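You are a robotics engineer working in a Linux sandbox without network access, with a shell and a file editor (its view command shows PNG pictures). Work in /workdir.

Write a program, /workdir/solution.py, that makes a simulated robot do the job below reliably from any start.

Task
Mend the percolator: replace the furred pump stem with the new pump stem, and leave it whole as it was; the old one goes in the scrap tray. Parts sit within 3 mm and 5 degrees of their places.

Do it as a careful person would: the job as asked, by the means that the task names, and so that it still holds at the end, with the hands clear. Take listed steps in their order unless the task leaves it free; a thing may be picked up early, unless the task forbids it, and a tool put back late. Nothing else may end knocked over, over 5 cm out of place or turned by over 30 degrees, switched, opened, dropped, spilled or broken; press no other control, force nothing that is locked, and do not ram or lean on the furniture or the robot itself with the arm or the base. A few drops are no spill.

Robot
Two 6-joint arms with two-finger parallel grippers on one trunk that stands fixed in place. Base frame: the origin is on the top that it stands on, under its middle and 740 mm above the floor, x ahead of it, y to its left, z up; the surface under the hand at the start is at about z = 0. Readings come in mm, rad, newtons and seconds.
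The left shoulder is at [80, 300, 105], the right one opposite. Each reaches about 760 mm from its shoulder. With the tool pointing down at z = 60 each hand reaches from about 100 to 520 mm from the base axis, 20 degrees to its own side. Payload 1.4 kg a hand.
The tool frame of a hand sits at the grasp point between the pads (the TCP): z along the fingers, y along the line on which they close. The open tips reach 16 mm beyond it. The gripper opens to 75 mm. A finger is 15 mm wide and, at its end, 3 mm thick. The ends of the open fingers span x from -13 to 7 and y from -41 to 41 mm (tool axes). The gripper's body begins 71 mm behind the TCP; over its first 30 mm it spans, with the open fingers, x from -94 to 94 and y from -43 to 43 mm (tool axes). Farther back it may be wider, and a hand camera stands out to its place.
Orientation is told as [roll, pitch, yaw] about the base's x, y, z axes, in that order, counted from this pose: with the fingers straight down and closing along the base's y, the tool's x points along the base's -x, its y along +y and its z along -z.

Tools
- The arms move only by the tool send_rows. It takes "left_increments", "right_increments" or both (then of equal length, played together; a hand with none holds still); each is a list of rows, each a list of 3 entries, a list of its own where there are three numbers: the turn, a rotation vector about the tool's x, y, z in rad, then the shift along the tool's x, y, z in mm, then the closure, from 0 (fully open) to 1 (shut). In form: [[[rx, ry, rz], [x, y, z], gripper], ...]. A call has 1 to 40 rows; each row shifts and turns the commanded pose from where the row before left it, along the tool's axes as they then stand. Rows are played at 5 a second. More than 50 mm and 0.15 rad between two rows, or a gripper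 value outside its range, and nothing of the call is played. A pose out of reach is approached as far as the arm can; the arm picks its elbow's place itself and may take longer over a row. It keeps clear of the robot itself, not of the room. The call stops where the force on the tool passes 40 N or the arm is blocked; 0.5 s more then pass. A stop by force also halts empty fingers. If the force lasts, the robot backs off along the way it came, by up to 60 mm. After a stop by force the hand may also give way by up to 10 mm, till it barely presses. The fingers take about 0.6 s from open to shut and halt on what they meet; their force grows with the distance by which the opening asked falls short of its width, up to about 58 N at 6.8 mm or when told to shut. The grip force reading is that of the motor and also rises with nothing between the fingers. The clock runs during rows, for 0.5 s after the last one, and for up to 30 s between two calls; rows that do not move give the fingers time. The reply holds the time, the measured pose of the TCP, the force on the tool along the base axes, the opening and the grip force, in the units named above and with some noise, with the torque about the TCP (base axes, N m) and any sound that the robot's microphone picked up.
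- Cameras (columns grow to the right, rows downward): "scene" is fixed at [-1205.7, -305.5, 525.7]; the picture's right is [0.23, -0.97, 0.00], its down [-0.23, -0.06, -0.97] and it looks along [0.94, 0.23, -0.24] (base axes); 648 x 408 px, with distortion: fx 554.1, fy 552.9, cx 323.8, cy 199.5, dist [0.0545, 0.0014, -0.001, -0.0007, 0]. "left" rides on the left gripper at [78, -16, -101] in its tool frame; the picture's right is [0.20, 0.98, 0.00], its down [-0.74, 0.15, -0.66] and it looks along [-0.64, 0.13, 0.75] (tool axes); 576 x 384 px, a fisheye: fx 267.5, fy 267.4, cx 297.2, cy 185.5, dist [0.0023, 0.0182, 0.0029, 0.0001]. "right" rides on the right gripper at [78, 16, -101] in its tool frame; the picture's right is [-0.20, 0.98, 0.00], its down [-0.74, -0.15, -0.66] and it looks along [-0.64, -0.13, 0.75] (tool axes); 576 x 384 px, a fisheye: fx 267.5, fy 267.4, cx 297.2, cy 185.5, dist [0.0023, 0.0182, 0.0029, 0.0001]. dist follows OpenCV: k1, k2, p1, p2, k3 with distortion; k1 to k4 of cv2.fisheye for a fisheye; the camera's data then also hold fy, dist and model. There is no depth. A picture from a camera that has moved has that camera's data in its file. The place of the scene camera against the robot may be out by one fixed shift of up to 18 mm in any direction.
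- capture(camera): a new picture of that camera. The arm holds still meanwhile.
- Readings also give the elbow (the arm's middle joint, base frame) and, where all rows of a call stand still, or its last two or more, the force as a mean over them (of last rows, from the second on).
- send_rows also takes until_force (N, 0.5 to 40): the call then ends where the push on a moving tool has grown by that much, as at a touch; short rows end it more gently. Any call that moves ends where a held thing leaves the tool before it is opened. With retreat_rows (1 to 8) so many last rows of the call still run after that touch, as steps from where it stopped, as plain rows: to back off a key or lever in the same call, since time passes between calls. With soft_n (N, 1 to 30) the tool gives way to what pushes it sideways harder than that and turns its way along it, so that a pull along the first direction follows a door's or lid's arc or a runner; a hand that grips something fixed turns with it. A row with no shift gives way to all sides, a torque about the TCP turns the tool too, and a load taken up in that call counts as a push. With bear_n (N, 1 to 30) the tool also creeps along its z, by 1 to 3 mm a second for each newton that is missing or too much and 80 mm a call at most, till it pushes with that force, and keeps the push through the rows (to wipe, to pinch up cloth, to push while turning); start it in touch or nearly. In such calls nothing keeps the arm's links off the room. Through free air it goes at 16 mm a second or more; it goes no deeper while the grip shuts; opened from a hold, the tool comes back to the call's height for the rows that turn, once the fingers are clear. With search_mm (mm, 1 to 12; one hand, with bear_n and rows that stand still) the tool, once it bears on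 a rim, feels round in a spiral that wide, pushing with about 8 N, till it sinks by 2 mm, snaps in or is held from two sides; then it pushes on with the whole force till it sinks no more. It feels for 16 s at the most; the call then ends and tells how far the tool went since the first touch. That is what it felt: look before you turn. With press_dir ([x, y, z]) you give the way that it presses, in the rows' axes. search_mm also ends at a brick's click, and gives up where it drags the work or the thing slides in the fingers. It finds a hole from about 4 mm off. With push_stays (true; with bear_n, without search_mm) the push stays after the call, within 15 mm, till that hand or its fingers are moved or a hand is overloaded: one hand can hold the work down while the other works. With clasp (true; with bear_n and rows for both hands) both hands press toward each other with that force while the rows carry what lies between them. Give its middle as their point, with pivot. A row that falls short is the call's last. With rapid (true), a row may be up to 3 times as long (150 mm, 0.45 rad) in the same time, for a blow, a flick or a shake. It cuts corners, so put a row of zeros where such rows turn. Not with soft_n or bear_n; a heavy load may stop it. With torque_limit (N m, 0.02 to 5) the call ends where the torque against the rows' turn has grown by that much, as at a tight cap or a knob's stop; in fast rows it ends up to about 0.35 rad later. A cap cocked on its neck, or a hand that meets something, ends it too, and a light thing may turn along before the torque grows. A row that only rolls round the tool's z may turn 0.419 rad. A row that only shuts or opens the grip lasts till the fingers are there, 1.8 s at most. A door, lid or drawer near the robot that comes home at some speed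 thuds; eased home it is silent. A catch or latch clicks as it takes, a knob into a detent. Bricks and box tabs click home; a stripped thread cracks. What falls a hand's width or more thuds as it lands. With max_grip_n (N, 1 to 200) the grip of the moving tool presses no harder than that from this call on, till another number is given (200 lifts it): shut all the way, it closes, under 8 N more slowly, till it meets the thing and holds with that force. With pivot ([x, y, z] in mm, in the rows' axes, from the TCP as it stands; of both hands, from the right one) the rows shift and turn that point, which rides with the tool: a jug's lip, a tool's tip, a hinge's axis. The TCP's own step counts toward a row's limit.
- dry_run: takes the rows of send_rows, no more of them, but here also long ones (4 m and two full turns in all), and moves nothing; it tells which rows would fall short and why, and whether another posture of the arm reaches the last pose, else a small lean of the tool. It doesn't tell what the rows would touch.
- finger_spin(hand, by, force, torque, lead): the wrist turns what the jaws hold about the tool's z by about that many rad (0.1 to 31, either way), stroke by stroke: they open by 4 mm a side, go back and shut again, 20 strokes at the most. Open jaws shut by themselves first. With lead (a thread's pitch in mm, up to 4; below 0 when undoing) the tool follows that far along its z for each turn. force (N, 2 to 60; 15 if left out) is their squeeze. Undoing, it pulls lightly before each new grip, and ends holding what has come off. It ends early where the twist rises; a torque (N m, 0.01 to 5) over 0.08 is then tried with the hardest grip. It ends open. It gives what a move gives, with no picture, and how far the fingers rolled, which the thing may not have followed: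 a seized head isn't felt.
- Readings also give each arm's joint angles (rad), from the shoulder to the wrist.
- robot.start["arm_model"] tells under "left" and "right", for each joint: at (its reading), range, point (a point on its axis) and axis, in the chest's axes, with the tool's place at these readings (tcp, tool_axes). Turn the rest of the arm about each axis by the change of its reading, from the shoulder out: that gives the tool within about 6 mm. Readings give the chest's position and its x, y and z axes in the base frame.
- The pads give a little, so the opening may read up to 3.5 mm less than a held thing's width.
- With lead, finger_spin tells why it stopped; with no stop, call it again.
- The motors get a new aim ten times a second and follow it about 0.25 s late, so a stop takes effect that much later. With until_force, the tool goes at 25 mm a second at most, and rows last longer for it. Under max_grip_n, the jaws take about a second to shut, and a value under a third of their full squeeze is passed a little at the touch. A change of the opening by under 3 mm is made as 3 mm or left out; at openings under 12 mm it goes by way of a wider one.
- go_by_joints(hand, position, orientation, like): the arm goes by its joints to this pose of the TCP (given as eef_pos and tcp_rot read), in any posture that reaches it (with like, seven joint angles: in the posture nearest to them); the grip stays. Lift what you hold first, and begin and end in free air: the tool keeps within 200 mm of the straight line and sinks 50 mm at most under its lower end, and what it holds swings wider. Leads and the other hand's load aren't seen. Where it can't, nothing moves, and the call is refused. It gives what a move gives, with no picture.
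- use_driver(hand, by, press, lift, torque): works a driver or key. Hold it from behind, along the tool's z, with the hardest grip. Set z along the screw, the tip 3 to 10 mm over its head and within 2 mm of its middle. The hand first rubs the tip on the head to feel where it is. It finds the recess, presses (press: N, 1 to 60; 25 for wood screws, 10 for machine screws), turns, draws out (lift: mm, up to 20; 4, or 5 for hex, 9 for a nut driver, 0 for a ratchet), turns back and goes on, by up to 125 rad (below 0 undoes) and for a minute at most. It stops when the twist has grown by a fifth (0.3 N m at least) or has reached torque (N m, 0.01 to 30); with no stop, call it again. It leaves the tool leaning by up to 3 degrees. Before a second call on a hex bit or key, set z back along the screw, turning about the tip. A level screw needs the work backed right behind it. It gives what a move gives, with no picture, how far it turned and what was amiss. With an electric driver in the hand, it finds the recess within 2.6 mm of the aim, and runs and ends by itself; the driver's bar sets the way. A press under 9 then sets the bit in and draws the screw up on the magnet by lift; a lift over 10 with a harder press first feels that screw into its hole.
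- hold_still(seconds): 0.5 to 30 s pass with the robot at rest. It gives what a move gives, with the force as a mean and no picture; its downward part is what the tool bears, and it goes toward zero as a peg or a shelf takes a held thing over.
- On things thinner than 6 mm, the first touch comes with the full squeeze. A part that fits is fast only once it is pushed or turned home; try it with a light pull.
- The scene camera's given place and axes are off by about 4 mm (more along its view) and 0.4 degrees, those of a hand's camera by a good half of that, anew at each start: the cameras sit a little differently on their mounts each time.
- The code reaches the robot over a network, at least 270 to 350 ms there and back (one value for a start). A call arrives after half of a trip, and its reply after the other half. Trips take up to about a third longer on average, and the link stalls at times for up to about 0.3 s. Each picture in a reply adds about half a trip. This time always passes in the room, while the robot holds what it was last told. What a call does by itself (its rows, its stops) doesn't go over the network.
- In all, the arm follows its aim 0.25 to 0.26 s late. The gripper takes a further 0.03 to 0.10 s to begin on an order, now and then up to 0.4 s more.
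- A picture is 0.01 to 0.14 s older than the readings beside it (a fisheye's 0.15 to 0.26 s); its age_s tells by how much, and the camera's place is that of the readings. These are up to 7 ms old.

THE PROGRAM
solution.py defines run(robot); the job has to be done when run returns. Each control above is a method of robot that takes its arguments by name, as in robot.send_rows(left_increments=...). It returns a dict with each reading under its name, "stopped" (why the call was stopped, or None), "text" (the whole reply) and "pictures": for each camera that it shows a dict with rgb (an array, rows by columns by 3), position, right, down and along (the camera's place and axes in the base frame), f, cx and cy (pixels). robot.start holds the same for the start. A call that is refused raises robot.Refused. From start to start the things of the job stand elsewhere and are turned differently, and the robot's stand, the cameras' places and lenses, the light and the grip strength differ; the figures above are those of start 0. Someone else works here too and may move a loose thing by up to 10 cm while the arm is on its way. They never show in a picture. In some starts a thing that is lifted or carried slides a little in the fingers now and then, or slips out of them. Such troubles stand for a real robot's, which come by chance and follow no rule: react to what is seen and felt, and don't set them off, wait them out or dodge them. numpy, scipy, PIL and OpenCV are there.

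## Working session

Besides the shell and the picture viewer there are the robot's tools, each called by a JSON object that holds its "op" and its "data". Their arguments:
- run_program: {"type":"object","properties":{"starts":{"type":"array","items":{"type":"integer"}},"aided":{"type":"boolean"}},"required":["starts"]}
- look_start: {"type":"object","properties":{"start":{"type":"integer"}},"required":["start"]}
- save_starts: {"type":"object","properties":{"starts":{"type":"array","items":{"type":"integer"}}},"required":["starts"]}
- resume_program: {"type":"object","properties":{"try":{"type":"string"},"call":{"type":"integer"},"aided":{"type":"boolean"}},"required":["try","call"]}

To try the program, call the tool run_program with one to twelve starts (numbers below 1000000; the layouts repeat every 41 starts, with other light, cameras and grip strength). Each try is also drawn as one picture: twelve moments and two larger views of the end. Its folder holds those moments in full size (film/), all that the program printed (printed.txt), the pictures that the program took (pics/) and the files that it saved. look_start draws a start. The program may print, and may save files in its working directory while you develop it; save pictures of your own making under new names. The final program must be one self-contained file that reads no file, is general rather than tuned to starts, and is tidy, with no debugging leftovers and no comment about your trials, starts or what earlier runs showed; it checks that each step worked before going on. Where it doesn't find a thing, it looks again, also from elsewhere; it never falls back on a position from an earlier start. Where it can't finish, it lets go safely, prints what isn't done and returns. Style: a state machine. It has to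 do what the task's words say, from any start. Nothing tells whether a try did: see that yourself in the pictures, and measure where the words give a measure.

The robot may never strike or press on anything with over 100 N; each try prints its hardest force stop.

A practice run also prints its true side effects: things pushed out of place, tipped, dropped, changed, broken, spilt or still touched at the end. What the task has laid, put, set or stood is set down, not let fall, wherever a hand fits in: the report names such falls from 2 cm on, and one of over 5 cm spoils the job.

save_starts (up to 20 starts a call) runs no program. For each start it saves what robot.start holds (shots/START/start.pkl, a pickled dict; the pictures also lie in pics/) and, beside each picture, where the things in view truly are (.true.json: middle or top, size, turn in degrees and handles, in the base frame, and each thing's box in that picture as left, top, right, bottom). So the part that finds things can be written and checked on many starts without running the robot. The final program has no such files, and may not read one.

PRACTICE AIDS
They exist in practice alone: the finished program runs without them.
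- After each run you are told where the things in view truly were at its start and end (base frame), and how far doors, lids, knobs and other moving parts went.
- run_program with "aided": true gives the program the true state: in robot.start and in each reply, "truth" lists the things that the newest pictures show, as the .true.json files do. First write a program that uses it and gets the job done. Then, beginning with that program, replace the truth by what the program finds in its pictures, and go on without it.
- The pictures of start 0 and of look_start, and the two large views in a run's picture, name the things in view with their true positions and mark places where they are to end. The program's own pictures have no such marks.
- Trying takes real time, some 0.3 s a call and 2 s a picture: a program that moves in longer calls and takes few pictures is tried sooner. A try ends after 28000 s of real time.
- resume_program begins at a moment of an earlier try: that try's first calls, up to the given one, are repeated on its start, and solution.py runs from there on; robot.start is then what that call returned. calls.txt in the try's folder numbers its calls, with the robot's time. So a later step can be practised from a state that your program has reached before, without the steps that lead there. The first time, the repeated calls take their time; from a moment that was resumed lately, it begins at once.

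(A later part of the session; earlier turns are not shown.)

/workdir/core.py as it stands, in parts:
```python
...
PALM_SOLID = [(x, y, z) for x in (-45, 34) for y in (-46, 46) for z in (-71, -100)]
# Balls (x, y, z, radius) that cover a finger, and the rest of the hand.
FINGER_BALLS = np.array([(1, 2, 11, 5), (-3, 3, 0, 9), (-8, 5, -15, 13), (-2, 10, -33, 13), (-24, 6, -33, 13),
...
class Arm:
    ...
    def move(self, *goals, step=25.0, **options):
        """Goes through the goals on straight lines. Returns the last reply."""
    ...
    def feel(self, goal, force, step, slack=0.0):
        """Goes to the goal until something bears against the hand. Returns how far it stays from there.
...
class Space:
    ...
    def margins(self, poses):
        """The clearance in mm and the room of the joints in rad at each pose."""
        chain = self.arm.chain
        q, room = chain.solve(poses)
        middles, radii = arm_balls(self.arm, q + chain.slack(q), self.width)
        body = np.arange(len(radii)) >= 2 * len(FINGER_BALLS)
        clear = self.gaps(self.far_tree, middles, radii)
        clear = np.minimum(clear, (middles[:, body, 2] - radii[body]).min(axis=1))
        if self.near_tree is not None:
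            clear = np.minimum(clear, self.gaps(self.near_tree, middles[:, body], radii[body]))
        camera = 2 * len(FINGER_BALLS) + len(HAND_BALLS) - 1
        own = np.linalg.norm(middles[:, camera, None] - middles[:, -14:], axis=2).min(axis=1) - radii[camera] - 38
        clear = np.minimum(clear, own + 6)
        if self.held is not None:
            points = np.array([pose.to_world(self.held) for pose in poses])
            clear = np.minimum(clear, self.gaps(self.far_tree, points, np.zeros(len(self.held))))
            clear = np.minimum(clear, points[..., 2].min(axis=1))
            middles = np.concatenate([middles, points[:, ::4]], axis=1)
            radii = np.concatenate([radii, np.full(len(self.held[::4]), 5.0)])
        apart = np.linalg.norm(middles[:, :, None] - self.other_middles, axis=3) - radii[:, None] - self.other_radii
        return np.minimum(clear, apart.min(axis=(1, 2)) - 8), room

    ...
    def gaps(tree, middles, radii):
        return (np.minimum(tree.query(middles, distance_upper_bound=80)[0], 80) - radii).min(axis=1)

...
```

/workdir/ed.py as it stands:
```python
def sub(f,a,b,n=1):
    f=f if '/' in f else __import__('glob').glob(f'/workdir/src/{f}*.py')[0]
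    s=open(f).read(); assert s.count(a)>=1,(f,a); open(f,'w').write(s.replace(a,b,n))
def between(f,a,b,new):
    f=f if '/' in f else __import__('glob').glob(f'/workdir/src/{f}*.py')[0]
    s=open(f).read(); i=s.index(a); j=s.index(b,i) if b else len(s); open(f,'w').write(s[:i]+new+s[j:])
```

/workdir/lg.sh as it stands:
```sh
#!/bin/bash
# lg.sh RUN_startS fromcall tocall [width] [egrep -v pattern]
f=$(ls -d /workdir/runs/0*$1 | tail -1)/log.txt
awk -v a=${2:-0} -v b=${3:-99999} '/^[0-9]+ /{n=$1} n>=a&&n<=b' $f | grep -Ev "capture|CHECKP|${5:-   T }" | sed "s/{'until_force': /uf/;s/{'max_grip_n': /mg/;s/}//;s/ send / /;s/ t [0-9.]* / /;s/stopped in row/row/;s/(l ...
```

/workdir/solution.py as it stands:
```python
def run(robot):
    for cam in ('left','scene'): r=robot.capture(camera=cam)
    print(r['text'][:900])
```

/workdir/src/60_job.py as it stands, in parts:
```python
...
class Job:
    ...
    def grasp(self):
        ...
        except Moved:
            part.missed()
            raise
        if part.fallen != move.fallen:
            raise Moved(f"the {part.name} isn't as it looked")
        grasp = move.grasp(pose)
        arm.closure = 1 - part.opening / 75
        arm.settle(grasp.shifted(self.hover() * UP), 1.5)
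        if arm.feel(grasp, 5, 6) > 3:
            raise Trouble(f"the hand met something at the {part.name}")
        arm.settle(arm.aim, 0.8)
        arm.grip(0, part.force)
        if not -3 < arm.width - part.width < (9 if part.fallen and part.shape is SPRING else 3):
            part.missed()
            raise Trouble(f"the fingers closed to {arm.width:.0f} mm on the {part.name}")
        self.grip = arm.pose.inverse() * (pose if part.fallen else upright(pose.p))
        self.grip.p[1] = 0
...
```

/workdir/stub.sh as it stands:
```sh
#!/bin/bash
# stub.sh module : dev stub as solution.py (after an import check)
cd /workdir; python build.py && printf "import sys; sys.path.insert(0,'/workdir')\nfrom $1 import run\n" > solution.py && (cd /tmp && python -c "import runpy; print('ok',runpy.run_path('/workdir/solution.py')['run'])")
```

View /workdir/v/m.png

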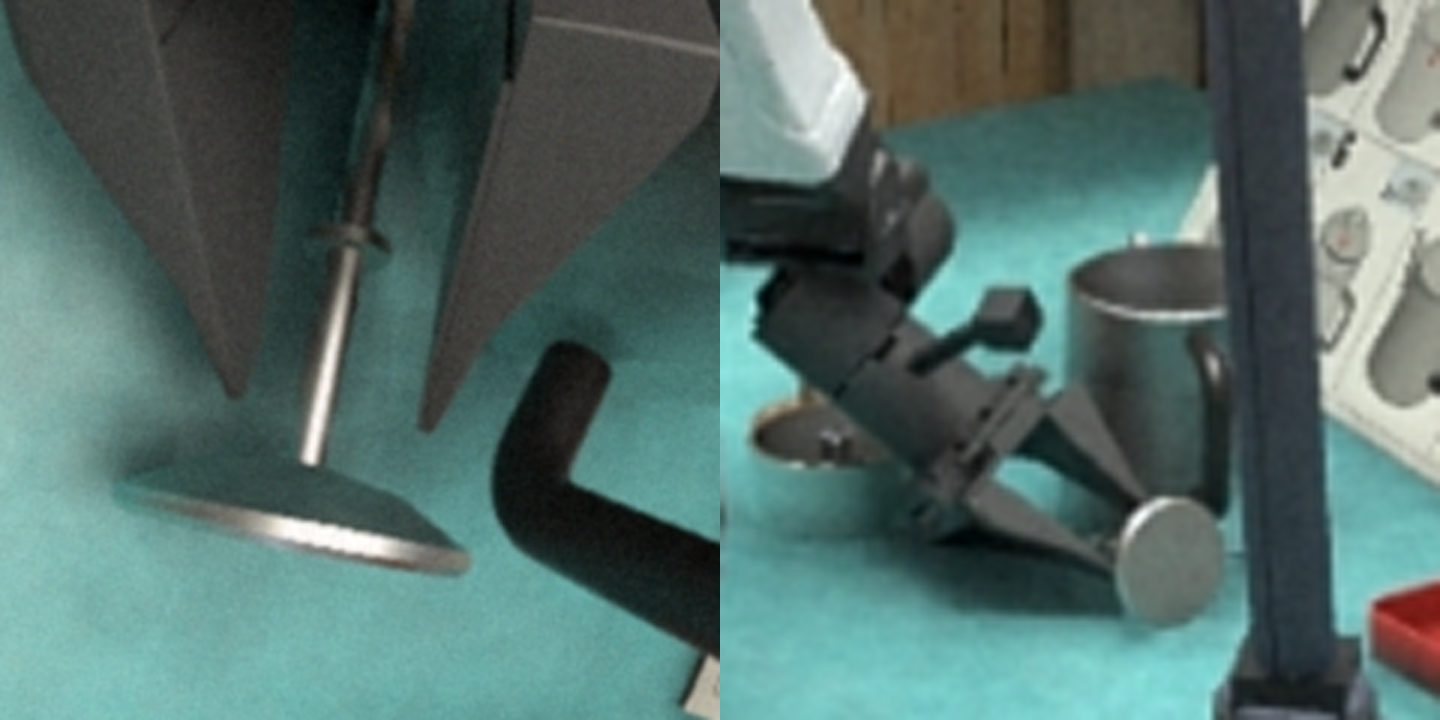

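```bash
cd /workdir && cat > e_tmp.py <<'E'
from ed import *
sub('40','''        body = np.arange(len(radii)) >= 2 * len(FINGER_BALLS)
        clear = self.gaps(self.far_tree, middles, radii)
        clear = np.minimum(clear, (middles[:, body, 2] - radii[body]).min(axis=1))
''','''        body = np.arange(len(radii)) >= 2 * len(FINGER_BALLS)
        heights = middles[..., 2] - radii
        heels = heights[:, [len(FINGER_BALLS) - 1, 2 * len(FINGER_BALLS) - 1]] - 8
        clear = np.minimum(self.gaps(self.far_tree, middles, radii), np.hstack([heights[:, body], heels]).min(axis=1))
''')
sub('00','# Balls (x, y, z, radius) that cover a finger, and the rest of the hand.','# Balls (x, y, z, radius) that cover a finger from its tip to its heel, and the rest of the hand.')
sub('60','''        if arm.feel(grasp, 5, 6) > 3:''','''        if arm.feel(grasp, 5, 6) > (7 if move.rights else 3):''')
E
python e_tmp.py;  ./stub.sh devjob; python t_sh.py 72_start231 192 new 0;  sed -n '/    def grasp(self):/,/return self.lift/p' src/60_job.py | tail -18
```

```text
ok <function run at 0x7fb7bf740900>
2.1013612747192383 left pitch -25 give 55 waist 38 tilt -35
            raise
        if part.fallen != move.fallen:
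            raise Moved(f"the {part.name} isn't as it looked")
        grasp = move.grasp(pose)
        arm.closure = 1 - part.opening / 75
        arm.settle(grasp.shifted(self.hover() * UP), 1.5)
        if arm.feel(grasp, 5, 6) > (7 if move.rights else 3):
            raise Trouble(f"the hand met something at the {part.name}")
        arm.settle(arm.aim, 0.8)
        arm.grip(0, part.force)
        if not -3 < arm.width - part.width < (9 if part.fallen and part.shape is SPRING else 3):
            part.missed()
            raise Trouble(f"the fingers closed to {arm.width:.0f} mm on the {part.name}")
        self.grip = arm.pose.inverse() * (pose if part.fallen else upright(pose.p))
        self.grip.p[1] = 0
        if part.shape is SPRING:
            self.threaded = np.zeros(3) if part.host is None else self.off_stem(part.host)
        return self.lift
```

```bash
cd /workdir && cat conf.json && head -30 solution.py && wc -l src/*.py && ls runs | tail -8
```

```text
{"ck":"runs/072_start231/ck_192.pkl","stop":3,"state":"choose","do":"J.troubles=4"}
import sys; sys.path.insert(0,'/workdir')
from devjob import run
    38 src/00_head.py
   158 src/10_geometry.py
   202 src/20_pictures.py
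   225 src/25_shapes.py
    26 src/26_parts.py
   154 src/30_arm.py
   133 src/40_room.py
   244 src/45_search.py
   221 src/50_bench.py
   370 src/55_plan.py
   693 src/60_job.py
  2464 total
072_start230
072_start231
072_start232
072_start233
072_start234
072_start235
073_start231
074_start231
```

{"op": "resume_program", "data": {"try": "072_start231", "call": 192, "aided": true}}

```text
start 231: the program ran to its end; ended at 554 s after 30 calls; force stops 0; side effects: none; picture: runs/075_start231/film.png
truly, at the start (base frame, mm): percolator pot middle [350.0, 108.0, 63.0], turned -157.0 degrees; new pump stem middle [39.0, 105.0, 69.0], turned 107.0 degrees; percolator lid middle [355.0, 111.0, 143.0], turned -157.0 degrees; perc scrap top [177.0, -106.0, 4.0], turned -135.0 degrees; coffee can middle [262.0, -474.0, 70.0], turned -145.0 degrees; scrap tray middle [177.0, -106.0, 14.0], turned -135.0 degrees; percolator leaflet middle [556.0, -18.0, 133.0], turned -143.0 degrees
truly, at the end (base frame, mm): percolator pot middle [349.0, 110.0, 63.0], turned -158.0 degrees; new pump stem middle [278.0, 138.0, 16.0], turned -43.0 degrees; grounds basket middle [338.0, 279.0, 20.0], turned -128.0 degrees; spreader plate middle [230.0, 519.0, 8.0], turned -60.0 degrees; percolator lid middle [353.0, 433.0, 24.0], turned -92.0 degrees; furred pump stem middle [440.0, 326.0, 69.0], turned -122.0 degrees; perc scrap top [177.0, -106.0, 4.0], turned -135.0 degrees; coffee can middle [262.0, -474.0, 70.0], turned -145.0 degrees; scrap tray middle [177.0, -106.0, 14.0], turned -135.0 degrees; percolator leaflet middle [556.0, -18.0, 133.0], turned -143.0 degrees
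approach: the new stem isn't to be seen
grasp: the fingers closed to 14 mm on the new stem
Not done: the spring isn't seated on the new stem; the new stem isn't seated on the pot; the basket isn't seated on the new stem; the spreader plate isn't seated on the new stem; the lid isn't seated on the pot; the furred stem isn't in the scrap tray
```

```bash
cd /workdir && ./lg.sh 75_start231 1 1000 190 "XXX" | sed -E 's/^   T .*(percopot [^|]*).*(newstem [^|]*).*/   T \1 \2/' | head -90
```

```text
193 l 14  [217.8,186.6,192.9] F [0.3,-0.5,0.3] w 74.9 0.0
   sight new stem reach 130 - | true ([279.0,138.0,17.0],101)
195 l 4  [278.3,144.2,190.2] F [-0.7,0.1,-0.5] w 74.9 0.0
   sight new stem reach 130 - | true ([279.0,138.0,17.0],101)
197 l 8  [153.4,238.4,227.7] F [-0.5,0.4,0.6] w 74.9 0.0
   sight new stem reach 130 - | true ([279.0,138.0,17.0],101)
199 l 28  [237.3,549.5,230.4] F [-0.6,-0.5,-0.5] w 74.9 0.0
200 r 32  [233.4,20.4,191.4] F [-0.4,-0.6,-0.5] w 74.8 0.0
   ?? command off 0.2 deg,lag [1.5 2.7 5.8]
   sight new stem reach 130 - | true ([279.0,138.0,17.0],101)
202 r 5  [205.7,-37.9,248.9] F [-1.3,-0.3,-0.9] w 74.8 0.0
   ?? command off 0.4 deg,lag [2.6 4.1 5.4]
   sight new stem reach 130 - | true ([279.0,138.0,17.0],101)
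204 r 5  [162.8,-123.0,247.4] F [0.3,1.0,1.1] w 74.8 0.1
   ?? command off 0.2 deg,lag [2.4 4.  5.3]
   sight new stem reach 130 - | true ([279.0,138.0,17.0],101)
!!  approach Trouble("the new stem isn't to be seen")
   T percopot [349.0,110.0] [0.0,125.0] t0  newstem [279.0,138.0] [-32.0,65.0] t101 
== recover call 205
   T percopot [349.0,110.0] [0.0,125.0] t0  newstem [279.0,138.0] [-32.0,65.0] t101 
== choose call 205
== seek call 205
206 r 32  [246.8,-533.1,224.4] F [-0.1,0.4,0.5] w 74.8 0.1
   ?? command off 0.4 deg,lag [2.1 3.3 5. ]
207 l 29  [177.8,157.5,192.7] F [-0.8,-1.7,-0.2] w 74.9 0.2
   sight new stem reach 450 - | true ([279.0,138.0,17.0],101)
209 l 3  [137.0,179.7,191.1] F [-0.2,0.2,-0.7] w 74.9 0.1
   sight new stem reach 450 [282.5 139.9  13.3] yaw 47 lean 103 | true ([279.0,138.0,17.0],101)
211 l 6  [219.8,187.5,192.3] F [0.5,0.0,0.9] w 74.9 0.1
   sight new stem reach 30 [281.9 140.7  12.9] yaw 48 lean 102 | true ([279.0,138.0,17.0],101)
   T percopot [349.0,110.0] [0.0,125.0] t0  newstem [279.0,138.0] [-32.0,65.0] t101 
== choose call 212
== approach call 212 left new stem -> [126.4  33.2   0. ] pitch -25 55 swings [97.7  0. ]
213 l 1  [219.9,187.5,191.9] F [0.1,-0.4,-0.2] w 74.9 0.1
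   sight new stem reach 130 [279.1 141.7  13.4] yaw 46 lean 102 | true ([279.0,138.0,17.0],101)
== grasp call 214
215 l 2  [220.0,187.3,191.9] F [0.2,0.1,-0.1] w 29.9 0.0
216 l 17  [255.3,118.4,79.6] F [0.7,0.2,0.9] w 29.9 0.1
   fit_lyin STEM [230.6  92.7  29.2] lean [39. 40.] q 0.77 err [-48.4 -45.3  61.2] tilt 101
218 l 1  [250.0,118.0,78.3] F [0.4,-0.4,-0.7] w 29.9 0.1
219 l 8 uf5 [249.8,117.6,35.6] F [0.7,1.3,0.3] w 29.9 0.1
220 l 4 mg35 [250.1,117.3,35.7] F [0.5,-0.4,1.1] w 13.7 34.8
!!  grasp Trouble('the fingers closed to 14 mm on the new stem')
   T percopot [349.0,110.0] [0.0,125.0] t0  newstem [278.0,138.0] [-31.0,64.0] t101 
== recover call 220
221 l 2  [250.0,117.1,35.8] F [-0.3,-1.2,-0.4] w 29.6 0.1
222 l 15 uf10 [246.9,118.2,184.8] F [-0.4,0.1,-1.3] w 29.6 0.1
   T percopot [349.0,110.0] [0.0,125.0] t0  newstem [278.0,138.0] [-31.0,64.0] t101 
   T percopot [349.0,110.0] [0.0,125.0] t0  newstem [278.0,138.0] [-31.0,64.0] t101 
END 222 553.5
```

```bash
cd /workdir && cat src/55_plan.py
```

```text
class Move:
    """An arm's errand: a part goes onto a host, or to a spot on the table or in the tray.

    The swings turn the hand from straight outward where it takes and gives the part.
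    It keeps its pitch, unless a give_pitch is to right a fallen part.
    """

    def __init__(self, arm, part, pitch, take_swing, give_swing=0.0, host=None, spot=None, give_pitch=None):
        self.arm, self.part, self.host, self.spot = arm, part, host, spot
        self.pitch, self.take_swing, self.give_swing, self.give_pitch = pitch, take_swing, give_swing, give_pitch
        self.rights, self.fallen = give_pitch is not None, part.fallen
        self.opening, self.give_roll = part.opening, 0.0
        self.brace = None  # where the other hand holds the pot meanwhile

    def grasp(self, pose):
        """The tool's pose on the part where it stands at pose."""
        return self.part.grasp(pose.p, self.arm.outward(pose.p) + self.take_swing, self.pitch)

    def holding(self, grip, base):
        """The tool's pose that has the part, which is at grip in the tool frame, rest on the point base."""
        pitch = self.give_pitch if self.rights else self.pitch
        axes = pointing(self.arm.outward(base) + self.give_swing, pitch, self.give_roll)
        if not self.rights:
            axes = turn_between((axes @ grip.R)[:, 2], UP) @ axes
        return Pose(base - self.part.footing(Pose(np.zeros(3), axes) * grip), axes)

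    @property
    def end(self):
        """Where the part's base is to come."""
        return self.spot if self.host is None else self.host.pose.p + self.part.seat * UP


class Righting(Move):
    """An errand that takes a long part as it lies, at a waist so far from its base.

    The hand leans round the part's axis by tilt degrees.
    """

    def __init__(self, arm, part, pitch, take_swing, waist, tilt, give_pitch=0, give_swing=0.0, spot=None):
        super().__init__(arm, part, pitch, take_swing, give_swing, spot=spot, give_pitch=give_pitch)
        self.waist, self.tilt = waist, tilt

    def giving(self, pitch, swing, spot):
        return Righting(self.arm, self.part, self.pitch, self.take_swing, self.waist, self.tilt, pitch, swing, spot)

    def grasp(self, pose):
        """The tool's pose on the part where it lies at pose, with the lower fingertip just over the table."""
        part, yaw = self.part, self.arm.outward(pose.p) + self.take_swing
        yaw += wrap(part.sides * (bearing(pose.R[:, 2]) - yaw)) / part.sides
        waist, lean = pose.to_world(self.waist * UP), turn(np.radians(self.tilt) * pose.R[:, 2])
        grasp = Pose(waist, lean) * part.grasp(at_height(waist, -part.floor), yaw, self.pitch).shifted(-waist)
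        tips = grasp.to_world([(x, side * (self.opening / 2 + 3), 16) for x in (6, -4) for side in (-1, 1)])
        return grasp.shifted(lean[:, 2] / lean[2, 2] * (2.5 - tips[:, 2].min()))

    def reaches(self, pose):
        """Whether the fingertips come far enough round the part."""
        tip = pose.to_local(self.grasp(pose).to_world([1, 0, 16]))
        return self.tilt == 0 or np.dot(tip[:2], unit(pose.R[2, :2])) < -4


class Flip(Move):
    """An errand that turns a flat part back onto its base. The fingers pinch its rim, one on either face.

    They point along the bearing angle in its plane and dip by so many degrees towards its top.
    side tells which of them is on that face.
    """

    DEPTH = 13.0  # mm by which the fingertips pass the rim

    def __init__(self, arm, part, angle, dip, side, give_swing=0.0, spot=None):
        super().__init__(arm, part, None, angle, give_swing, spot=spot, give_pitch=60)
        self.dip, self.side = dip, side
        self.opening, self.give_roll = part.rim + 42, 90 * side

    def astride(self, dip, depth):
        """The tool's pose in the part's frame, with the rim midway between the fingers."""
        axes = turn([0, 0, self.take_swing]) @ turn([0, np.radians(90 - dip), 0]) @ turn([0, 0, self.side * np.pi / 2])
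        rim = at_height(-self.part.shape.radius * heading(self.take_swing), self.part.rim / 2)
        return Pose(rim + (depth - 16) * axes[:, 2], axes)

    def skimming(self, pose):
        """The pose, shifted along its y axis if need be, so that the lower fingertip is clear of the table."""
        across = pose.R[:, 1] * np.sign(pose.R[2, 1])
        tip = pose.p + 16 * pose.R[:, 2] - (self.opening / 2 + 3) * across
        return pose.shifted(across * max(2.5 - tip[2], 0) / max(across[2], 0.1))

    def grasp(self, pose, depth=DEPTH):
        return self.skimming(pose * self.astride(self.dip, depth))

    def gets_under(self, pose):
        """Whether the lower finger has room between the rim and the table."""
        shift = self.grasp(pose).p - (pose * self.astride(self.dip, self.DEPTH)).p
        return length(shift) < (self.opening - self.part.rim) / 2 - 1

    @property
    def grip(self):
        return self.astride(self.part.slope, self.DEPTH).inverse()

    def leaving(self):
        """The poses by which the open hand lets the rim down to the table and draws out from under it."""
        axes = self.holding(self.grip, self.spot).R
        level = unit(at_height(axes[:, 2], 0))
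        low = self.skimming(Pose(self.spot - (self.part.shape.radius + 25) * level, axes))
        return [low, low.shifted(-30 * level), low.shifted(-35 * level + 50 * UP)]


class Planner:
    """Chooses the next move, and how to make it with the most room."""

    PITCHES = np.arange(10, 71, 5)
    SWINGS = np.radians([0, -15, 15, -30, 30, -45, 45, -60, 60])
    HANDY = 12.0
    MOST_TILT = 26.0  # degrees from which a part tips onto its base by itself

    def __init__(self, bench):
        self.bench = bench
        self.least_ease = 6.0
        self.snags = []  # poses of the tool at which a step has failed

    def failures(self, point, axes=None):
        """How often a hand has failed over this point, or there with these axes."""
        return sum(length((snag.p - point)[:2]) < 40 and (axes is None or snag.angle_to(Pose(point, axes)) < 0.2)
                   for snag in self.snags)

    def lift(self, part, base, host):
        """How far a part at base has to rise to be clear of its host."""
        bench = self.bench
        if host is None:
            return 35.0
        return max(bench.top(host.root, bench.with_riders(part)) + 12 - base[2], 35.0)

    def ways(self, arm, part, base, host):
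        """For each pitch, the merit of the best swing of a hand on the part at base, and that swing."""
        bench = self.bench
        near = [] if host is None else bench.with_riders(host.root)
        space = bench.space(arm, part.opening, near, bench.with_riders(part), other_pose=bench.other(arm).rest)
        lift = self.lift(part, base, host) * UP
        grasps = [part.grasp(base, arm.outward(base) + swing, pitch) for pitch in self.PITCHES for swing in self.SWINGS]
        ease = space.ease([[grasp, grasp.shifted(lift / 2), grasp.shifted(1.1 * lift + 10 * UP)] for grasp in grasps])
        ease = ease.reshape(len(self.PITCHES), -1)
        flattest = 70 if host is None else 35 if part is bench.lid else 50  # a flat push on the lid slides the pot
        usable = (ease > self.least_ease) & (self.PITCHES[:, None] <= flattest)
        failures = np.reshape([self.failures(grasp.p, grasp.R) for grasp in grasps], ease.shape)
        merit = np.where(usable, ease - 8 * np.abs(self.SWINGS) - 6 * failures, -np.inf)
        return merit.max(axis=1) - 0.15 * np.abs(self.PITCHES - part.pitch), self.SWINGS[merit.argmax(axis=1)]

    def passable(self, move, held):
        """Whether there is a way for the hand with the part in it."""
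        bench, arm, part = self.bench, move.arm, move.part
        grasp = move.grasp(part.pose)
        start = arm.aim if held else grasp.shifted(self.lift(part, part.pose.p, part.host) * UP)
        grip = grasp.inverse() * part.pose
        end = move.holding(grip, move.end + self.lift(part, move.end, move.host) * UP)
        space = bench.space(arm, part.width, gone=bench.with_riders(part), other_pose=bench.other(arm).rest,
                            held=grip.to_world(surface_points(part.shape.outline, 12.0)))
        return space.route(start, end) is not None

    def best(self, moves, held=False):
        """The passable one of the (merit, move) pairs that has the most merit, or None."""
        ranked = sorted(moves, key=lambda entry: -entry[0])
        return next((move for merit, move in ranked if merit > -np.inf and self.passable(move, held)), None)

    def direct(self, part, host=None, spot=None):
        """The best move of a part onto its host or to a spot, or None."""
        base = spot if host is None else host.pose.p + part.seat * UP
        moves = []
        for arm in self.bench.arms:
            (take, take_swing), (give, give_swing) = (self.ways(arm, part, part.pose.p, part.host),
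                                                      self.ways(arm, part, base, host))
            i = np.argmax(take + give)
            move = Move(arm, part, self.PITCHES[i], take_swing[i], give_swing[i], host, spot)
            moves.append((take[i] + give[i], move))
        return self.best(moves)

    def handiness(self, arm, part, spots):
        """How easily the arm works on the part at each of these spots."""
        bench = self.bench
        holds = [(part, 0), (part, 40)] + [(bench.spring, 55), (bench.spring, 170)] * (part.shape is STEM)
        space = bench.space(arm, 75.0, gone=bench.with_riders(part), other_pose=bench.other(arm).rest)
        return space.ease([[held.grasp(spot + z * UP, arm.outward(spot), held.pitch) for held, z in holds]
                           for spot in spots])

    def to_table(self, part, user, wish, carriers, taken=None):
        """The best move of a part to a spot near wish that is handy for the arm user, or None.

        taken is the move that the part is already held for.
        """
        bench, moves = self.bench, []
        spots = bench.free_spots(part, user)
        if not len(spots):
            return None
        handiness = self.handiness(user, part, spots) - 10 * np.array([self.failures(spot) for spot in spots])
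        worth = handiness - 20 * (handiness < self.HANDY) - 0.04 * np.linalg.norm(spots - wish, axis=1)
        for arm in carriers:
            if taken is None:
                take, swings = self.ways(arm, part, part.pose.p, part.host)
            else:
                take, swings = np.where(self.PITCHES == taken.pitch, 0, -np.inf), 0 * self.PITCHES
            space = bench.space(arm, part.opening, gone=bench.with_riders(part), other_pose=bench.other(arm).rest)
            for i in np.argsort(-take)[:min(5, np.isfinite(take).sum())]:
                grasps = [part.grasp(spot, arm.outward(spot), self.PITCHES[i]) for spot in spots]
                ease = space.ease([[grasp, grasp.shifted(50 * UP)] for grasp in grasps])
                merit = np.where(ease > self.least_ease, take[i] + ease + worth, -np.inf)
                moves.append((merit.max(), Move(arm, part, self.PITCHES[i], swings[i], spot=spots[merit.argmax()])))
        return self.best(moves, taken is not None)

    def righting(self, part):
        """A move that stands a fallen part up, or else lays it down where that is easier, or None."""
        bench, moves = self.bench, []
        for arm in bench.arms:
            space = bench.space(arm, part.opening, bench.with_riders(part), other_pose=bench.other(arm).rest)
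            spots = bench.free_spots(part, arm)
            if not len(spots):
                continue
            costs = 0.03 * np.linalg.norm(spots - part.pose.p, axis=1) - self.handiness(arm, part, spots)
            along = bearing(part.pose.R[:, 2]) - arm.outward(part.pose.p)
            swings = along + np.arange(part.sides) * 2 * np.pi / part.sides
            for pitch, swing in itertools.product(range(-35, 46, 5), swings):
                moves += self.rightings(space, *self.taking(space, part, pitch, swing), spots[np.argsort(costs)[:8]])
        return self.best(moves)

    def taking(self, space, part, pitch, swing):
        """The merit of the best way to take a fallen part with this pitch and swing, and that move."""
        moves = [Righting(space.arm, part, pitch, swing, waist, tilt)
                 for waist in part.waists for tilt in (0, -18, 18, -35, 35)]
        moves = [move for move in moves if move.reaches(part.pose)]
        grasps = [move.grasp(part.pose) for move in moves]
        ease = space.ease([[grasp, grasp.shifted(50 * UP)] for grasp in grasps])
        costs = [0.3 * abs(move.tilt) + 10 * (move.waist != part.waists[0]) + 6 * self.failures(grasp.p, grasp.R)
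                 for move, grasp in zip(moves, grasps)]
        merits = np.where(ease > self.least_ease, ease - costs, -np.inf)
        return merits.max(), moves[merits.argmax()]

    def rightings(self, space, merit, taking, spots):
        """(merit, move) pairs that take a fallen part as that move does, and give it at one of the spots."""
        arm, part = space.arm, taking.part
        grip = taking.grasp(part.pose).inverse() * part.pose
        for give_pitch in range(-35, 66, 5) if merit > -np.inf else ():
            tilt = lean_of((pointing(0, give_pitch) @ grip.R)[:, 2])
            tilt = min(tilt, 180 - tilt) if part.shape is SPRING else tilt
            if tilt >= self.MOST_TILT and give_pitch != taking.pitch:
                continue
            choices = [taking.giving(give_pitch, swing, spot) for swing in np.radians([0, -90, 90]) for spot in spots]
            ends = [move.holding(grip, move.spot) for move in choices]
            ease = space.ease([[end, end.shifted(45 * UP)] for end in ends])
            sideways = [abs(np.cross(unit(end.p - arm.base), (end * grip).R[:, 2])[2]) for end in ends]
            i = np.argmax(ease + 15 * np.array(sideways))
            if ease[i] > self.least_ease:
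                yield min(merit, ease[i]) - 0.5 * tilt, choices[i]

    def flipping(self, part):
        """A move that turns a flat part back onto its base, or None."""
        bench, moves = self.bench, []
        for arm, side in itertools.product(bench.arms, (-1, 1)):
            takes = [Flip(arm, part, np.radians(angle), dip, side)
                     for angle in range(0, 360, 15) for dip in range(0, 41, 8)]
            takes = [move for move in takes if move.gets_under(part.pose)]
            gives = [Flip(arm, part, 0, 0, side, swing, spot)
                     for spot in bench.free_spots(part, arm) for swing in self.SWINGS]
            if not takes or not gives:
                continue
            space = bench.space(arm, takes[0].opening, [part], other_pose=bench.other(arm).rest)
            give_ease = space.ease([move.leaving() for move in gives])
            worth = give_ease - [0.03 * length(move.spot - part.pose.p) + 3 * abs(move.give_swing)
                                 + 10 * self.failures(move.spot) for move in gives]
            give = gives[np.argmax(np.where(give_ease > self.least_ease, worth, -np.inf))]
            ways = [[move.grasp(part.pose), move.grasp(part.pose, -30).shifted(20 * UP)] for move in takes]
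            for move, ease, (grasp, _) in zip(takes, space.ease(ways), ways):
                move.spot, move.give_swing = give.spot, give.give_swing
                cost = 0.4 * abs(move.dip - part.slope) + 6 * self.failures(grasp.p, grasp.R)
                if min(ease, give_ease.max()) > self.least_ease:
                    moves.append((ease + worth.max() - cost, move))
        return self.best(moves)

    def making_room(self, part, users):
        """A move that takes the nearest loose thing away from a fallen part."""
        apart, _, nearest = min((length((other.pose.p - part.pose.p)[:2]), other.name, other)
                                for other in self.bench.known([part, self.bench.pot]) if other.host is None)
        if apart > 200 or nearest.fallen:
            raise Trouble(f"there is no way to pick up the fallen {part.name}")
        return self.aside(nearest, users)

    def worker(self):
        """The arm that best reaches into the pot."""
        bench = self.bench
        base = bench.pot.pose.p + bench.old.seat * UP
        return max(bench.arms, key=lambda arm: self.ways(arm, bench.old, base, bench.pot)[0].max()
                   - 8 * np.dot(heading(bench.handle_bearing), unit(arm.base - base)))

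    def aside(self, part, users, carriers=None, taken=None):
        """A move that puts a part on the table: stems towards the tray, the rest out of the way."""
        for user in users:
            wish = at_height(self.bench.tray.p, 0) if part.shape is STEM else user.spot(-40, 280, 0)
            move = self.to_table(part, user, wish, carriers or self.bench.arms, taken)
            if move is not None:
                return move
        raise Trouble(f"there is no way to put the {part.name} aside")

    def again(self, move):
        """The move anew with its part in the hand: onto the host if that can still be reached, else aside."""
        merits, swings = self.ways(move.arm, move.part, move.end, move.host)
        same = self.PITCHES == move.pitch
        if merits[same] == -np.inf:
            return self.aside(move.part, [move.arm], [move.arm], move)
        move.give_swing = swings[same][0]
        return move

    def opening(self, users):
        """A move that takes the lid off, and leaves the other hand room on the handle."""
        bench = self.bench
        for arm in users:
            try:
                move = self.aside(bench.lid, users, [arm])
                move.brace = self.handle_grasp(bench.other(arm), move.grasp(bench.lid.pose))
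                return move
            except Trouble:
                continue
        raise Trouble("there is no room for one hand on the lid and one on the handle")

    def next_move(self):
        """The next move of the job, or None when it is done."""
        bench = self.bench
        worker = self.worker()
        users = [worker, bench.other(worker)]
        waiting = bench.waiting()
        for part in (bench.lid, bench.spreader, bench.spring, bench.new, bench.old):
            if part.fallen:
                return (self.flipping if part.rim else self.righting)(part) or self.making_room(part, users)
        if waiting and bench.lid.host is bench.pot:
            return self.opening(users)
        for part in (bench.spreader, bench.basket):
            if part.host is bench.old or part.host is bench.new and bench.new.astray:
                return self.aside(part, users)
        if bench.old.host is bench.pot:
            return self.aside(bench.old, users)
        for part, host in waiting:
            if part is bench.spring and host.host is bench.pot:
                return self.aside(host, users)
            if part is bench.spring:
                for stem in (part.root, host.root):
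                    unhandy = not stem.shifted and self.handiness(worker, stem, [stem.pose.p]) < self.HANDY
                    if stem.shape is STEM and (unhandy or self.failures(stem.pose.p) > 1):
                        stem.shifted = True
                        return self.aside(stem, users)
            if part is bench.spring and part.host is None:
                return self.direct(part, host) or self.righting(part) or self.making_room(part, users)
            return self.direct(part, host) or self.aside(part if part.root is bench.pot else part.root, users)
        if not bench.in_tray(bench.old):
            users.sort(key=lambda arm: length(arm.base - bench.tray.p))
            return self.direct(bench.old, spot=at_height(bench.tray.p, TRAY_FLOOR)) or self.aside(bench.old, users)
        return None

    def handle_grasp(self, arm, other_pose):
        """The arm's best pose on the pot's handle, while the other arm is at other_pose."""
        bench = self.bench
        other = bench.other(arm)
        space = Space(arm, HANDLE_OPENING, other, other_pose, bench.obstacles(handle=False), bench.bar_points(HANDLE))
        grasps, costs = [], []
        middles = bench.bar_middles(HANDLE)
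        slant = turn_between(UP, middles[5] - middles[9])
        for middle, pitch, swing in itertools.product(middles[5:9], range(20, 71, 10), range(-90, 91, 15)):
            axes = slant @ pointing(bench.handle_bearing + np.pi + np.radians(swing), pitch)
            grasps.append(Pose(middle - 5 * axes[:, 2], axes))
            x, y, z = grasps[-1].to_local(middles).T
            askew = np.abs(y[(z < 22) & (x < 14) & (x > np.minimum(z, 0) - 20)]).max()
            costs.append(0.05 * abs(swing) + 0.05 * abs(pitch - 50) + 0.05 * abs(middle[2] - 80) + 1.5 * askew)
        ease = space.ease([[grasp, grasp.shifted(-45 * grasp.R[:, 2])] for grasp in grasps])
        if ease.max() < 3:
            raise Trouble("there is no room for a hand on the pot's handle")
        return grasps[np.argmax(np.where(ease >= 3, ease - costs, -np.inf))]
```

```bash
cd /workdir && sed -n 1,360p src/60_job.py
```

```text
WORK_AREA = (np.array([230.0, 0.0, 0.0]), 420.0)  # middle and reach
FAR_DROP = 1.8  # mm by which things look lower from afar than from near by
SIDE_LEAD = -1.1  # mm inward of its host's axis at which a held part is aimed
# Shifts of the aim (mm outward, sideways) from one try at a seat to the next.
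NUDGES = [(0, 0), (-2.2, 0), (2.2, 0), (-4.4, 0), (-1.8, -2.8), (-1.8, 2.8), (1.8, -2.8), (1.8, 2.8), (4.4, 0)]


class Job:
    """The state machine: each state is a method that returns the next state."""

    MOST_TROUBLES = 14

    def __init__(self, robot):
        self.robot = robot
        self.arms = [Arm(robot, side) for side in ("left", "right")]
        self.bench = Bench(self.arms)
        self.planner = Planner(self.bench)
        self.pictures, self.clutter = [], {}
        self.move = None
        self.grip = None  # the held part's pose in the tool frame
        self.holder = None  # the arm that is at the pot's handle
        self.target = None  # where the held part's base is to end
        self.threaded = np.zeros(3)  # how the spring's stem looked from the hand that took the spring off it
        self.correction = np.zeros(3)
        self.nudges = 0
        self.lid_failures = 0
        self.troubles = 0

    def run(self, state):
        while state is not None:
            try:
                state = state()
            except (Trouble, self.robot.Refused) as trouble:
                print(f"{state.__name__}: {trouble}")
                self.troubles += 1
                if isinstance(trouble, Slipped) and self.grip is not None:
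                    self.lose_part()
                if state == self.give_up:
                    break
                state = self.recover if self.troubles <= self.MOST_TROUBLES + 3 else self.give_up
        undone = self.bench.undone()
        print("Not done: " + "; ".join(undone) if undone else "The percolator is mended.")

    # Moving about

    def carries(self, arm):
        return self.grip is not None and arm is self.move.arm

    def space(self, arm, other_pose=None):
        """The room for an arm and what it holds."""
        if self.grip is not None:
            self.move.part.place = self.move.arm.pose * self.grip
        if not self.carries(arm):
            return self.bench.space(arm, max(arm.width, 75 * (1 - arm.closure)), other_pose=other_pose)
        part = self.move.part
        held = self.grip.to_world(surface_points(part.shape.outline, 12.0))
        return self.bench.space(arm, arm.width, gone=self.bench.with_riders(part), held=held, other_pose=other_pose)

    def travel(self, arm, goal):
        """Takes an arm, and what it holds, to goal on a clear way."""
        route = self.space(arm).route(arm.aim, goal, self.bench.pot.pose.p if self.carries(arm) else None)
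        if route is None:
            raise Hemmed(f"the {arm.side} arm has no clear way")
        stopped = arm.move(*route, step=30)["stopped"]
        if length(arm.pose.p - goal.p) > (25 if arm.aim is goal else 15):
            arm.aim = arm.pose
            raise (Trouble if stopped else Hemmed)(f"the {arm.side} arm didn't get through")
        arm.lag = arm.lag + 0.5 * (arm.aim.p - arm.pose.p)

    def park(self, arm):
        if arm is not self.holder and length(arm.aim.p - arm.rest.p) > 20:
            self.travel(arm, arm.rest)

    def holding_at(self, base):
        return self.move.holding(self.grip, base)

    def footing(self):
        return self.move.part.footing(self.move.arm.pose * self.grip)

    def hover(self):
        """How far over its grasp the hand is clear of the part's stack."""
        part = self.move.part
        return max(self.bench.top(part.root) + 12 - part.pose.p[2] - part.floor, 30)

    def clearance(self):
        """How far over its seat the held part is clear of its host's stack."""
        move = self.move
        return self.bench.top(move.host.root) - move.end[2] + 14

    def shortfall(self):
        """How far over its seat the held part is."""
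        return (self.move.arm.pose * self.grip).p[2] - self.target[2]

    def let_go_of_pot(self):
        arm, self.holder = self.holder, None
        arm.grip(HANDLE_OPENING)
        arm.move(self.move.brace.shifted(-45 * self.move.brace.R[:, 2]), step=12)
        self.park(arm)

    # Looking

    def look(self, arm):
        picture = arm.look()
        if self.grip is not None:
            self.move.part.place = self.move.arm.pose * self.grip
        return picture

    def views(self, arm, point, pitch, sought=()):
        """Pictures of the parts sought at a point from one place after another, by this arm and then by the other."""
        for looker in (arm, self.bench.other(arm)):
            if looker is self.holder:
                continue
            self.park(self.bench.other(looker))
            if not self.carries(looker):
                looker.closure = 0.0
            held = self.bench.with_riders(self.move.part) if self.carries(looker) else []
            used = []
            for pose in view_poses(self.space(looker), point, pitch, self.bench.screens([*sought, *held])):
                if len(used) < 3 and all(length(pose.p - place) > 70 for place in used):
                    used.append(pose.p)
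                    try:
                        self.travel(looker, pose)
                    except Hemmed:
                        continue
                    yield self.look(looker)

    def look_across(self, arm, pose, sideways):
        """Two pictures from either side of a pose and a little behind it; they tell how far off a thing is."""
        level = unit(np.cross(pose.R[:, 1], UP))
        space, pictures = self.space(arm), []
        for side in np.array([-1, 1]) * (1 if np.cross(level, pose.p - arm.aim.p)[2] > 0 else -1):
            choices = [pose.shifted(side * share * sideways * np.cross(UP, level) - back * level)
                       for share in (1, 0.7, 0.4, 0) for back in (35, 15, -5)]
            ease = np.minimum(space.ease([[choice] for choice in choices]), 8)
            self.travel(arm, choices[np.argmax(ease)])
            pictures.append(self.look(arm))
        return pictures

    def mark_of(self, part):
        """What shows best where a part is: the lid on a closed pot, else the lowest part of its stack."""
        bench = self.bench
        return bench.lid if part.root is bench.pot and bench.lid.host is bench.pot else part.root

    def follow(self, part, pictures, reach=130):
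        """Seeks a part's stack round its last place and notes where it is. Tells whether it was found."""
        bench, root, mark = self.bench, part.root, self.mark_of(part)
        if root.fallen or root is bench.spring:
            pose = bench.sight(root, root.shape.middle(root.place), reach, pictures[-1])
            if pose is not None and length(root.shape.middle(pose) - root.shape.middle(root.place)) > 8:
                root.place = pose
            return pose is not None
        rise = 0 if mark is root else mark.seat
        floor = TRAY_FLOOR * bench.in_tray(root)
        pose, share, _ = search_standing(mark.shape, [floor + rise], root.place.p, reach, pictures,
                                         bench.screens(bench.with_riders(root)), bench.taken(root), lean=0.02)
        moved = length(pose.p[:2] - root.place.p[:2]) > 15
        if share < FOUND + 0.1 * moved:
            return False
        root.place = upright(pose.p - rise * UP)
        if moved and root is bench.pot:
            self.follow_handle(pictures, 60)
        return True

    def follow_handle(self, pictures, degrees):
        bench = self.bench
        found, dark = find_handle(bench.pot.place, pictures, bench.handle_bearing + np.radians(span(degrees, 1)))
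        if dark > 0.5:
            bench.handle_bearing = found

    def find(self, arm, part):
        """Looks for a part's stack until a picture shows it. Returns that picture."""
        bench, mark, pictures = self.bench, self.mark_of(part), []
        point = mark.shape.middle(mark.pose) if mark.fallen else mark.pose.p + mark.shape.rings[0, 1] * UP
        for picture in self.views(arm, point, part.pitch, bench.with_riders(part.root)):
            if self.follow(part, [picture]):
                return picture
            pictures.append(picture)
        if part.root is bench.pot and pictures and self.follow(part, pictures, 300):
            return best_views(mark.shape, mark.pose, pictures, (), 1)[0]
        part.root.lost = part.root is not bench.pot
        raise Trouble(f"the {part.name} isn't to be seen")

    def seen_twice(self, part, picture):
        """The pose in which this picture and one from elsewhere both show a lost part, or None."""
        pose = self.bench.sight(part, picture.camera.p, 450, picture)
        if pose is None:
            return None
        middle = part.shape.middle(pose)
        views = self.views(picture.arm, middle, 20, self.bench.with_riders(part))
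        for other in itertools.islice((view for view in views if length(view.camera.p - picture.camera.p) > 50), 2):
            pose = self.bench.sight(part, middle, 30, other)
            if pose is not None:
                before, middle = middle, part.shape.middle(pose)
                if length(middle - before) < 12:
                    return pose
        return None

    def find_tray(self, arm):
        """Sees that the tray is in its place, or else where it is now. Tells whether it was in its place."""
        bench, pictures = self.bench, []
        for picture in self.views(arm, bench.tray.p, 30):
            if tray_shows(bench.tray, picture, bench.screens()):
                return True
            pictures.append(picture)
            pose, red = find_tray(bench.tray.p, 130, pictures, bench.screens())
            if len(pictures) > 1 and red > 0.8:
                bench.tray = pose
                return False
        raise Trouble("the tray isn't to be seen")

    def measure(self, part, pictures):
        """Fits a part that is about where it was thought to be; a thin one gets its height from its host."""
        screens = self.bench.screens([part])
        lean = 0.02 if len(pictures) > 1 else 0.003
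        if part.host is not None and part.shape.radius < 40:
            guess = self.measure(part.host, pictures) * upright(part.seat * UP)
            if part.shape is SPRING:
                return guess
            pose, share = fit_standing(part.shape, guess, pictures, screens, 20 if part.astray else 3, 0, lean)
            return pose if share > FOUND else guess
        if part.fallen and part.shape is STEM:
            pose, share = fit_lying(STEM, part.place, pictures, screens)
            return pose if share > FOUND else part.place
        if part.fallen or part.shape is SPRING:
            pose = self.bench.sight(part, part.shape.middle(part.place), 30, pictures[-1])
            if pose is None:
                raise Moved(f"the {part.name} isn't where it was")
            part.place = pose if len(pictures) == 1 else fit_spring(SPRING.middle(pose), pictures, screens)[0]
            return part.place
        pose, share = fit_standing(part.shape, part.pose, pictures, screens, lean=lean)
        if share < FOUND + 0.1:
            self.follow(part, pictures, 30)
            pose, share = fit_standing(part.shape, part.pose, pictures, screens, lean=0.03)
        if share < FOUND:
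            raise Moved(f"the {part.name} isn't where it was")
        if part.host is None:
            part.place = upright(pose.p)
        return pose

    def check_grip(self, picture):
        """Notes how the held part sits in the fingers."""
        arm, part = self.move.arm, self.move.part
        if arm.width < part.width - 4:
            raise Slipped(f"the {part.name} isn't in the hand")
        if part.shape is not SPRING:
            pivot = picture.tool.to_world([0, 0, part.pad])
            pose, share = fit_held(part.shape, picture.tool * self.grip, picture, pivot)
            if share > FOUND:
                self.grip = picture.tool.inverse() * pose
        part.place = picture.tool * self.grip

    def off_stem(self, stem):
        """How far the held spring looks to be from a stem's collar, outward and sideways."""
        picture = self.look(self.move.arm)
        pose, _ = fit_standing(STEM, stem.pose, [picture], (), 10, 5, 0.03)
        apart = (picture.tool * self.grip).p - pose.to_world(self.move.part.seat * UP)
        return at_height(turn([0, 0, -bearing(picture.tool.R[:, 2])]) @ apart, 0)

    def lose_part(self):
        """Notes where a part that slipped may have landed: back on its old host, on a new one or anywhere."""
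        bench, move = self.bench, self.move
        part, base = move.part, self.footing()
        host, mouth = (bench.pot, 30) if part.shape is STEM else (move.host, 12)
        if part.host is None and host is not None and length((base - host.pose.p)[:2]) < mouth:
            part.host = host
        for rider in bench.with_riders(part):
            rider.place, rider.astray = upright(at_height(base, 0)), rider.host is not None
        self.grip, part.lost = None, part.host is None

    # States

    def survey(self):
        """Each arm looks round from above, which also shows how its joints differ from their readings."""
        for arm in self.arms:
            arm.move(Pose(at_height(arm.pose.p - [25, 0, 0], 165), pointing(0, 15)), arm.posed(*SURVEY_VIEWS[0]))
            pictures = []
            for change in (0, (8, 0, 15, 5, 0, 0)):
                for view in SURVEY_VIEWS:
                    arm.move(arm.posed(*np.add(view, change)), step=35)
                    pictures.append(arm.look())
                features = track_features(pictures)
                arm.mount, error = calibrate(arm.chain, arm.read_mount, pictures, features)
                if error < SOUND_ERROR:
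                    break
            for picture in pictures:
                arm.locate(picture)
            self.pictures += pictures
            self.clutter[arm] = feature_cloud(pictures, features) - arm.chain.shift
            arm.aim = arm.pose
            arm.move(*[arm.posed(angle, 220, 220, 22) for angle in (20, -10, -35)], arm.rest, step=35)
        return self.level

    def level(self):
        """Lets the arms agree with each other, and with the heights at which the lid and the new stem stand."""
        own = [[picture for picture in self.pictures if picture.arm is arm] for arm in self.arms]
        errors, screens = [], []
        for shape, z in ((LID, self.bench.lid.seat), (STEM, 0)):
            pose, share, _ = max((search_standing(shape, [z, z - 8, z + 8], *WORK_AREA, pictures, screens, screens)
                                  for pictures in own), key=lambda find: find[2])
            if share > FOUND:
                pose = upright(at_height(pose.p, z))
                errors.append([sighting_error(shape, pose, pictures, screens) for pictures in own])
                screens = [(POT, upright(at_height(pose.p, 0)))]
        apart = [left - right for left, right in errors if left is not None and right is not None]
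        for i, arm in enumerate(self.arms):
            heights = [pair[i][2] for pair in errors if pair[i] is not None]
            arm.chain.shift = arm.chain.shift + at_height((i - 0.5) * np.mean(apart or [np.zeros(3)], axis=0),
                                                          -np.mean(heights or [0]) - FAR_DROP)
            arm.aim = arm.pose
            for picture in own[i]:
                arm.locate(picture)
        return self.locate

    def locate(self):
        """Finds the pot, the new stem and the tray in the pictures so far."""
        bench, pictures = self.bench, self.pictures
        pose, share, _ = search_standing(LID, [bench.lid.seat], *WORK_AREA, pictures)
        if share < FOUND:
            return self.look_round
        bench.pot.place = upright(at_height(pose.p, 0))
        bench.handle_bearing, dark = find_handle(bench.pot.place, pictures, np.radians(np.arange(0, 360, 2)))
        screens = bench.screens([bench.new])
        pose, share, _ = search_standing(STEM, [0], *WORK_AREA, pictures, screens, [(POT, bench.pot.place)])
        tray, red = find_tray(*WORK_AREA, pictures, screens)
        if share < FOUND or dark < 0.4 or red < 0.7:
            return self.look_round
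        bench.new.place, bench.tray = upright(at_height(pose.p, 0)), tray
        bench.map_table(pictures, np.concatenate([cloud + arm.chain.shift for arm, cloud in self.clutter.items()]))
        self.pictures = []
        return self.choose

    def look_round(self):
        """Takes more pictures, from other places than before."""
        self.troubles += 4
        if self.troubles > self.MOST_TROUBLES:
            raise Trouble("the pot, the new stem or the tray isn't to be seen")
        self.pictures = self.pictures if self.troubles <= 4 else []
        for arm in self.arms:
            angles = np.arange(-25, 90, 25) + self.troubles
            for angle in angles:
                arm.move(arm.posed(angle, 160 + 4 * self.troubles, 200, 12 + self.troubles / 2), step=35)
                self.pictures.append(arm.look())
            arm.move(*[arm.posed(angle, 200, 215, 20) for angle in angles[::-1]], arm.rest, step=35)
        return self.level

    def choose(self):
        if self.troubles > self.MOST_TROUBLES:
            return self.finish
        if any(part.lost for part in self.bench.parts):
            return self.seek
        self.planner.least_ease = max(6 - self.troubles, 1)
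        self.move = self.planner.next_move()
        if self.move is None:
            return self.finish
        self.troubles += self.move.rights
        return self.approach if self.move.brace is None else self.reach_handle

    def seek(self):
        """Looks over the table for a lost part, first where it is likeliest to be."""
        bench = self.bench
```

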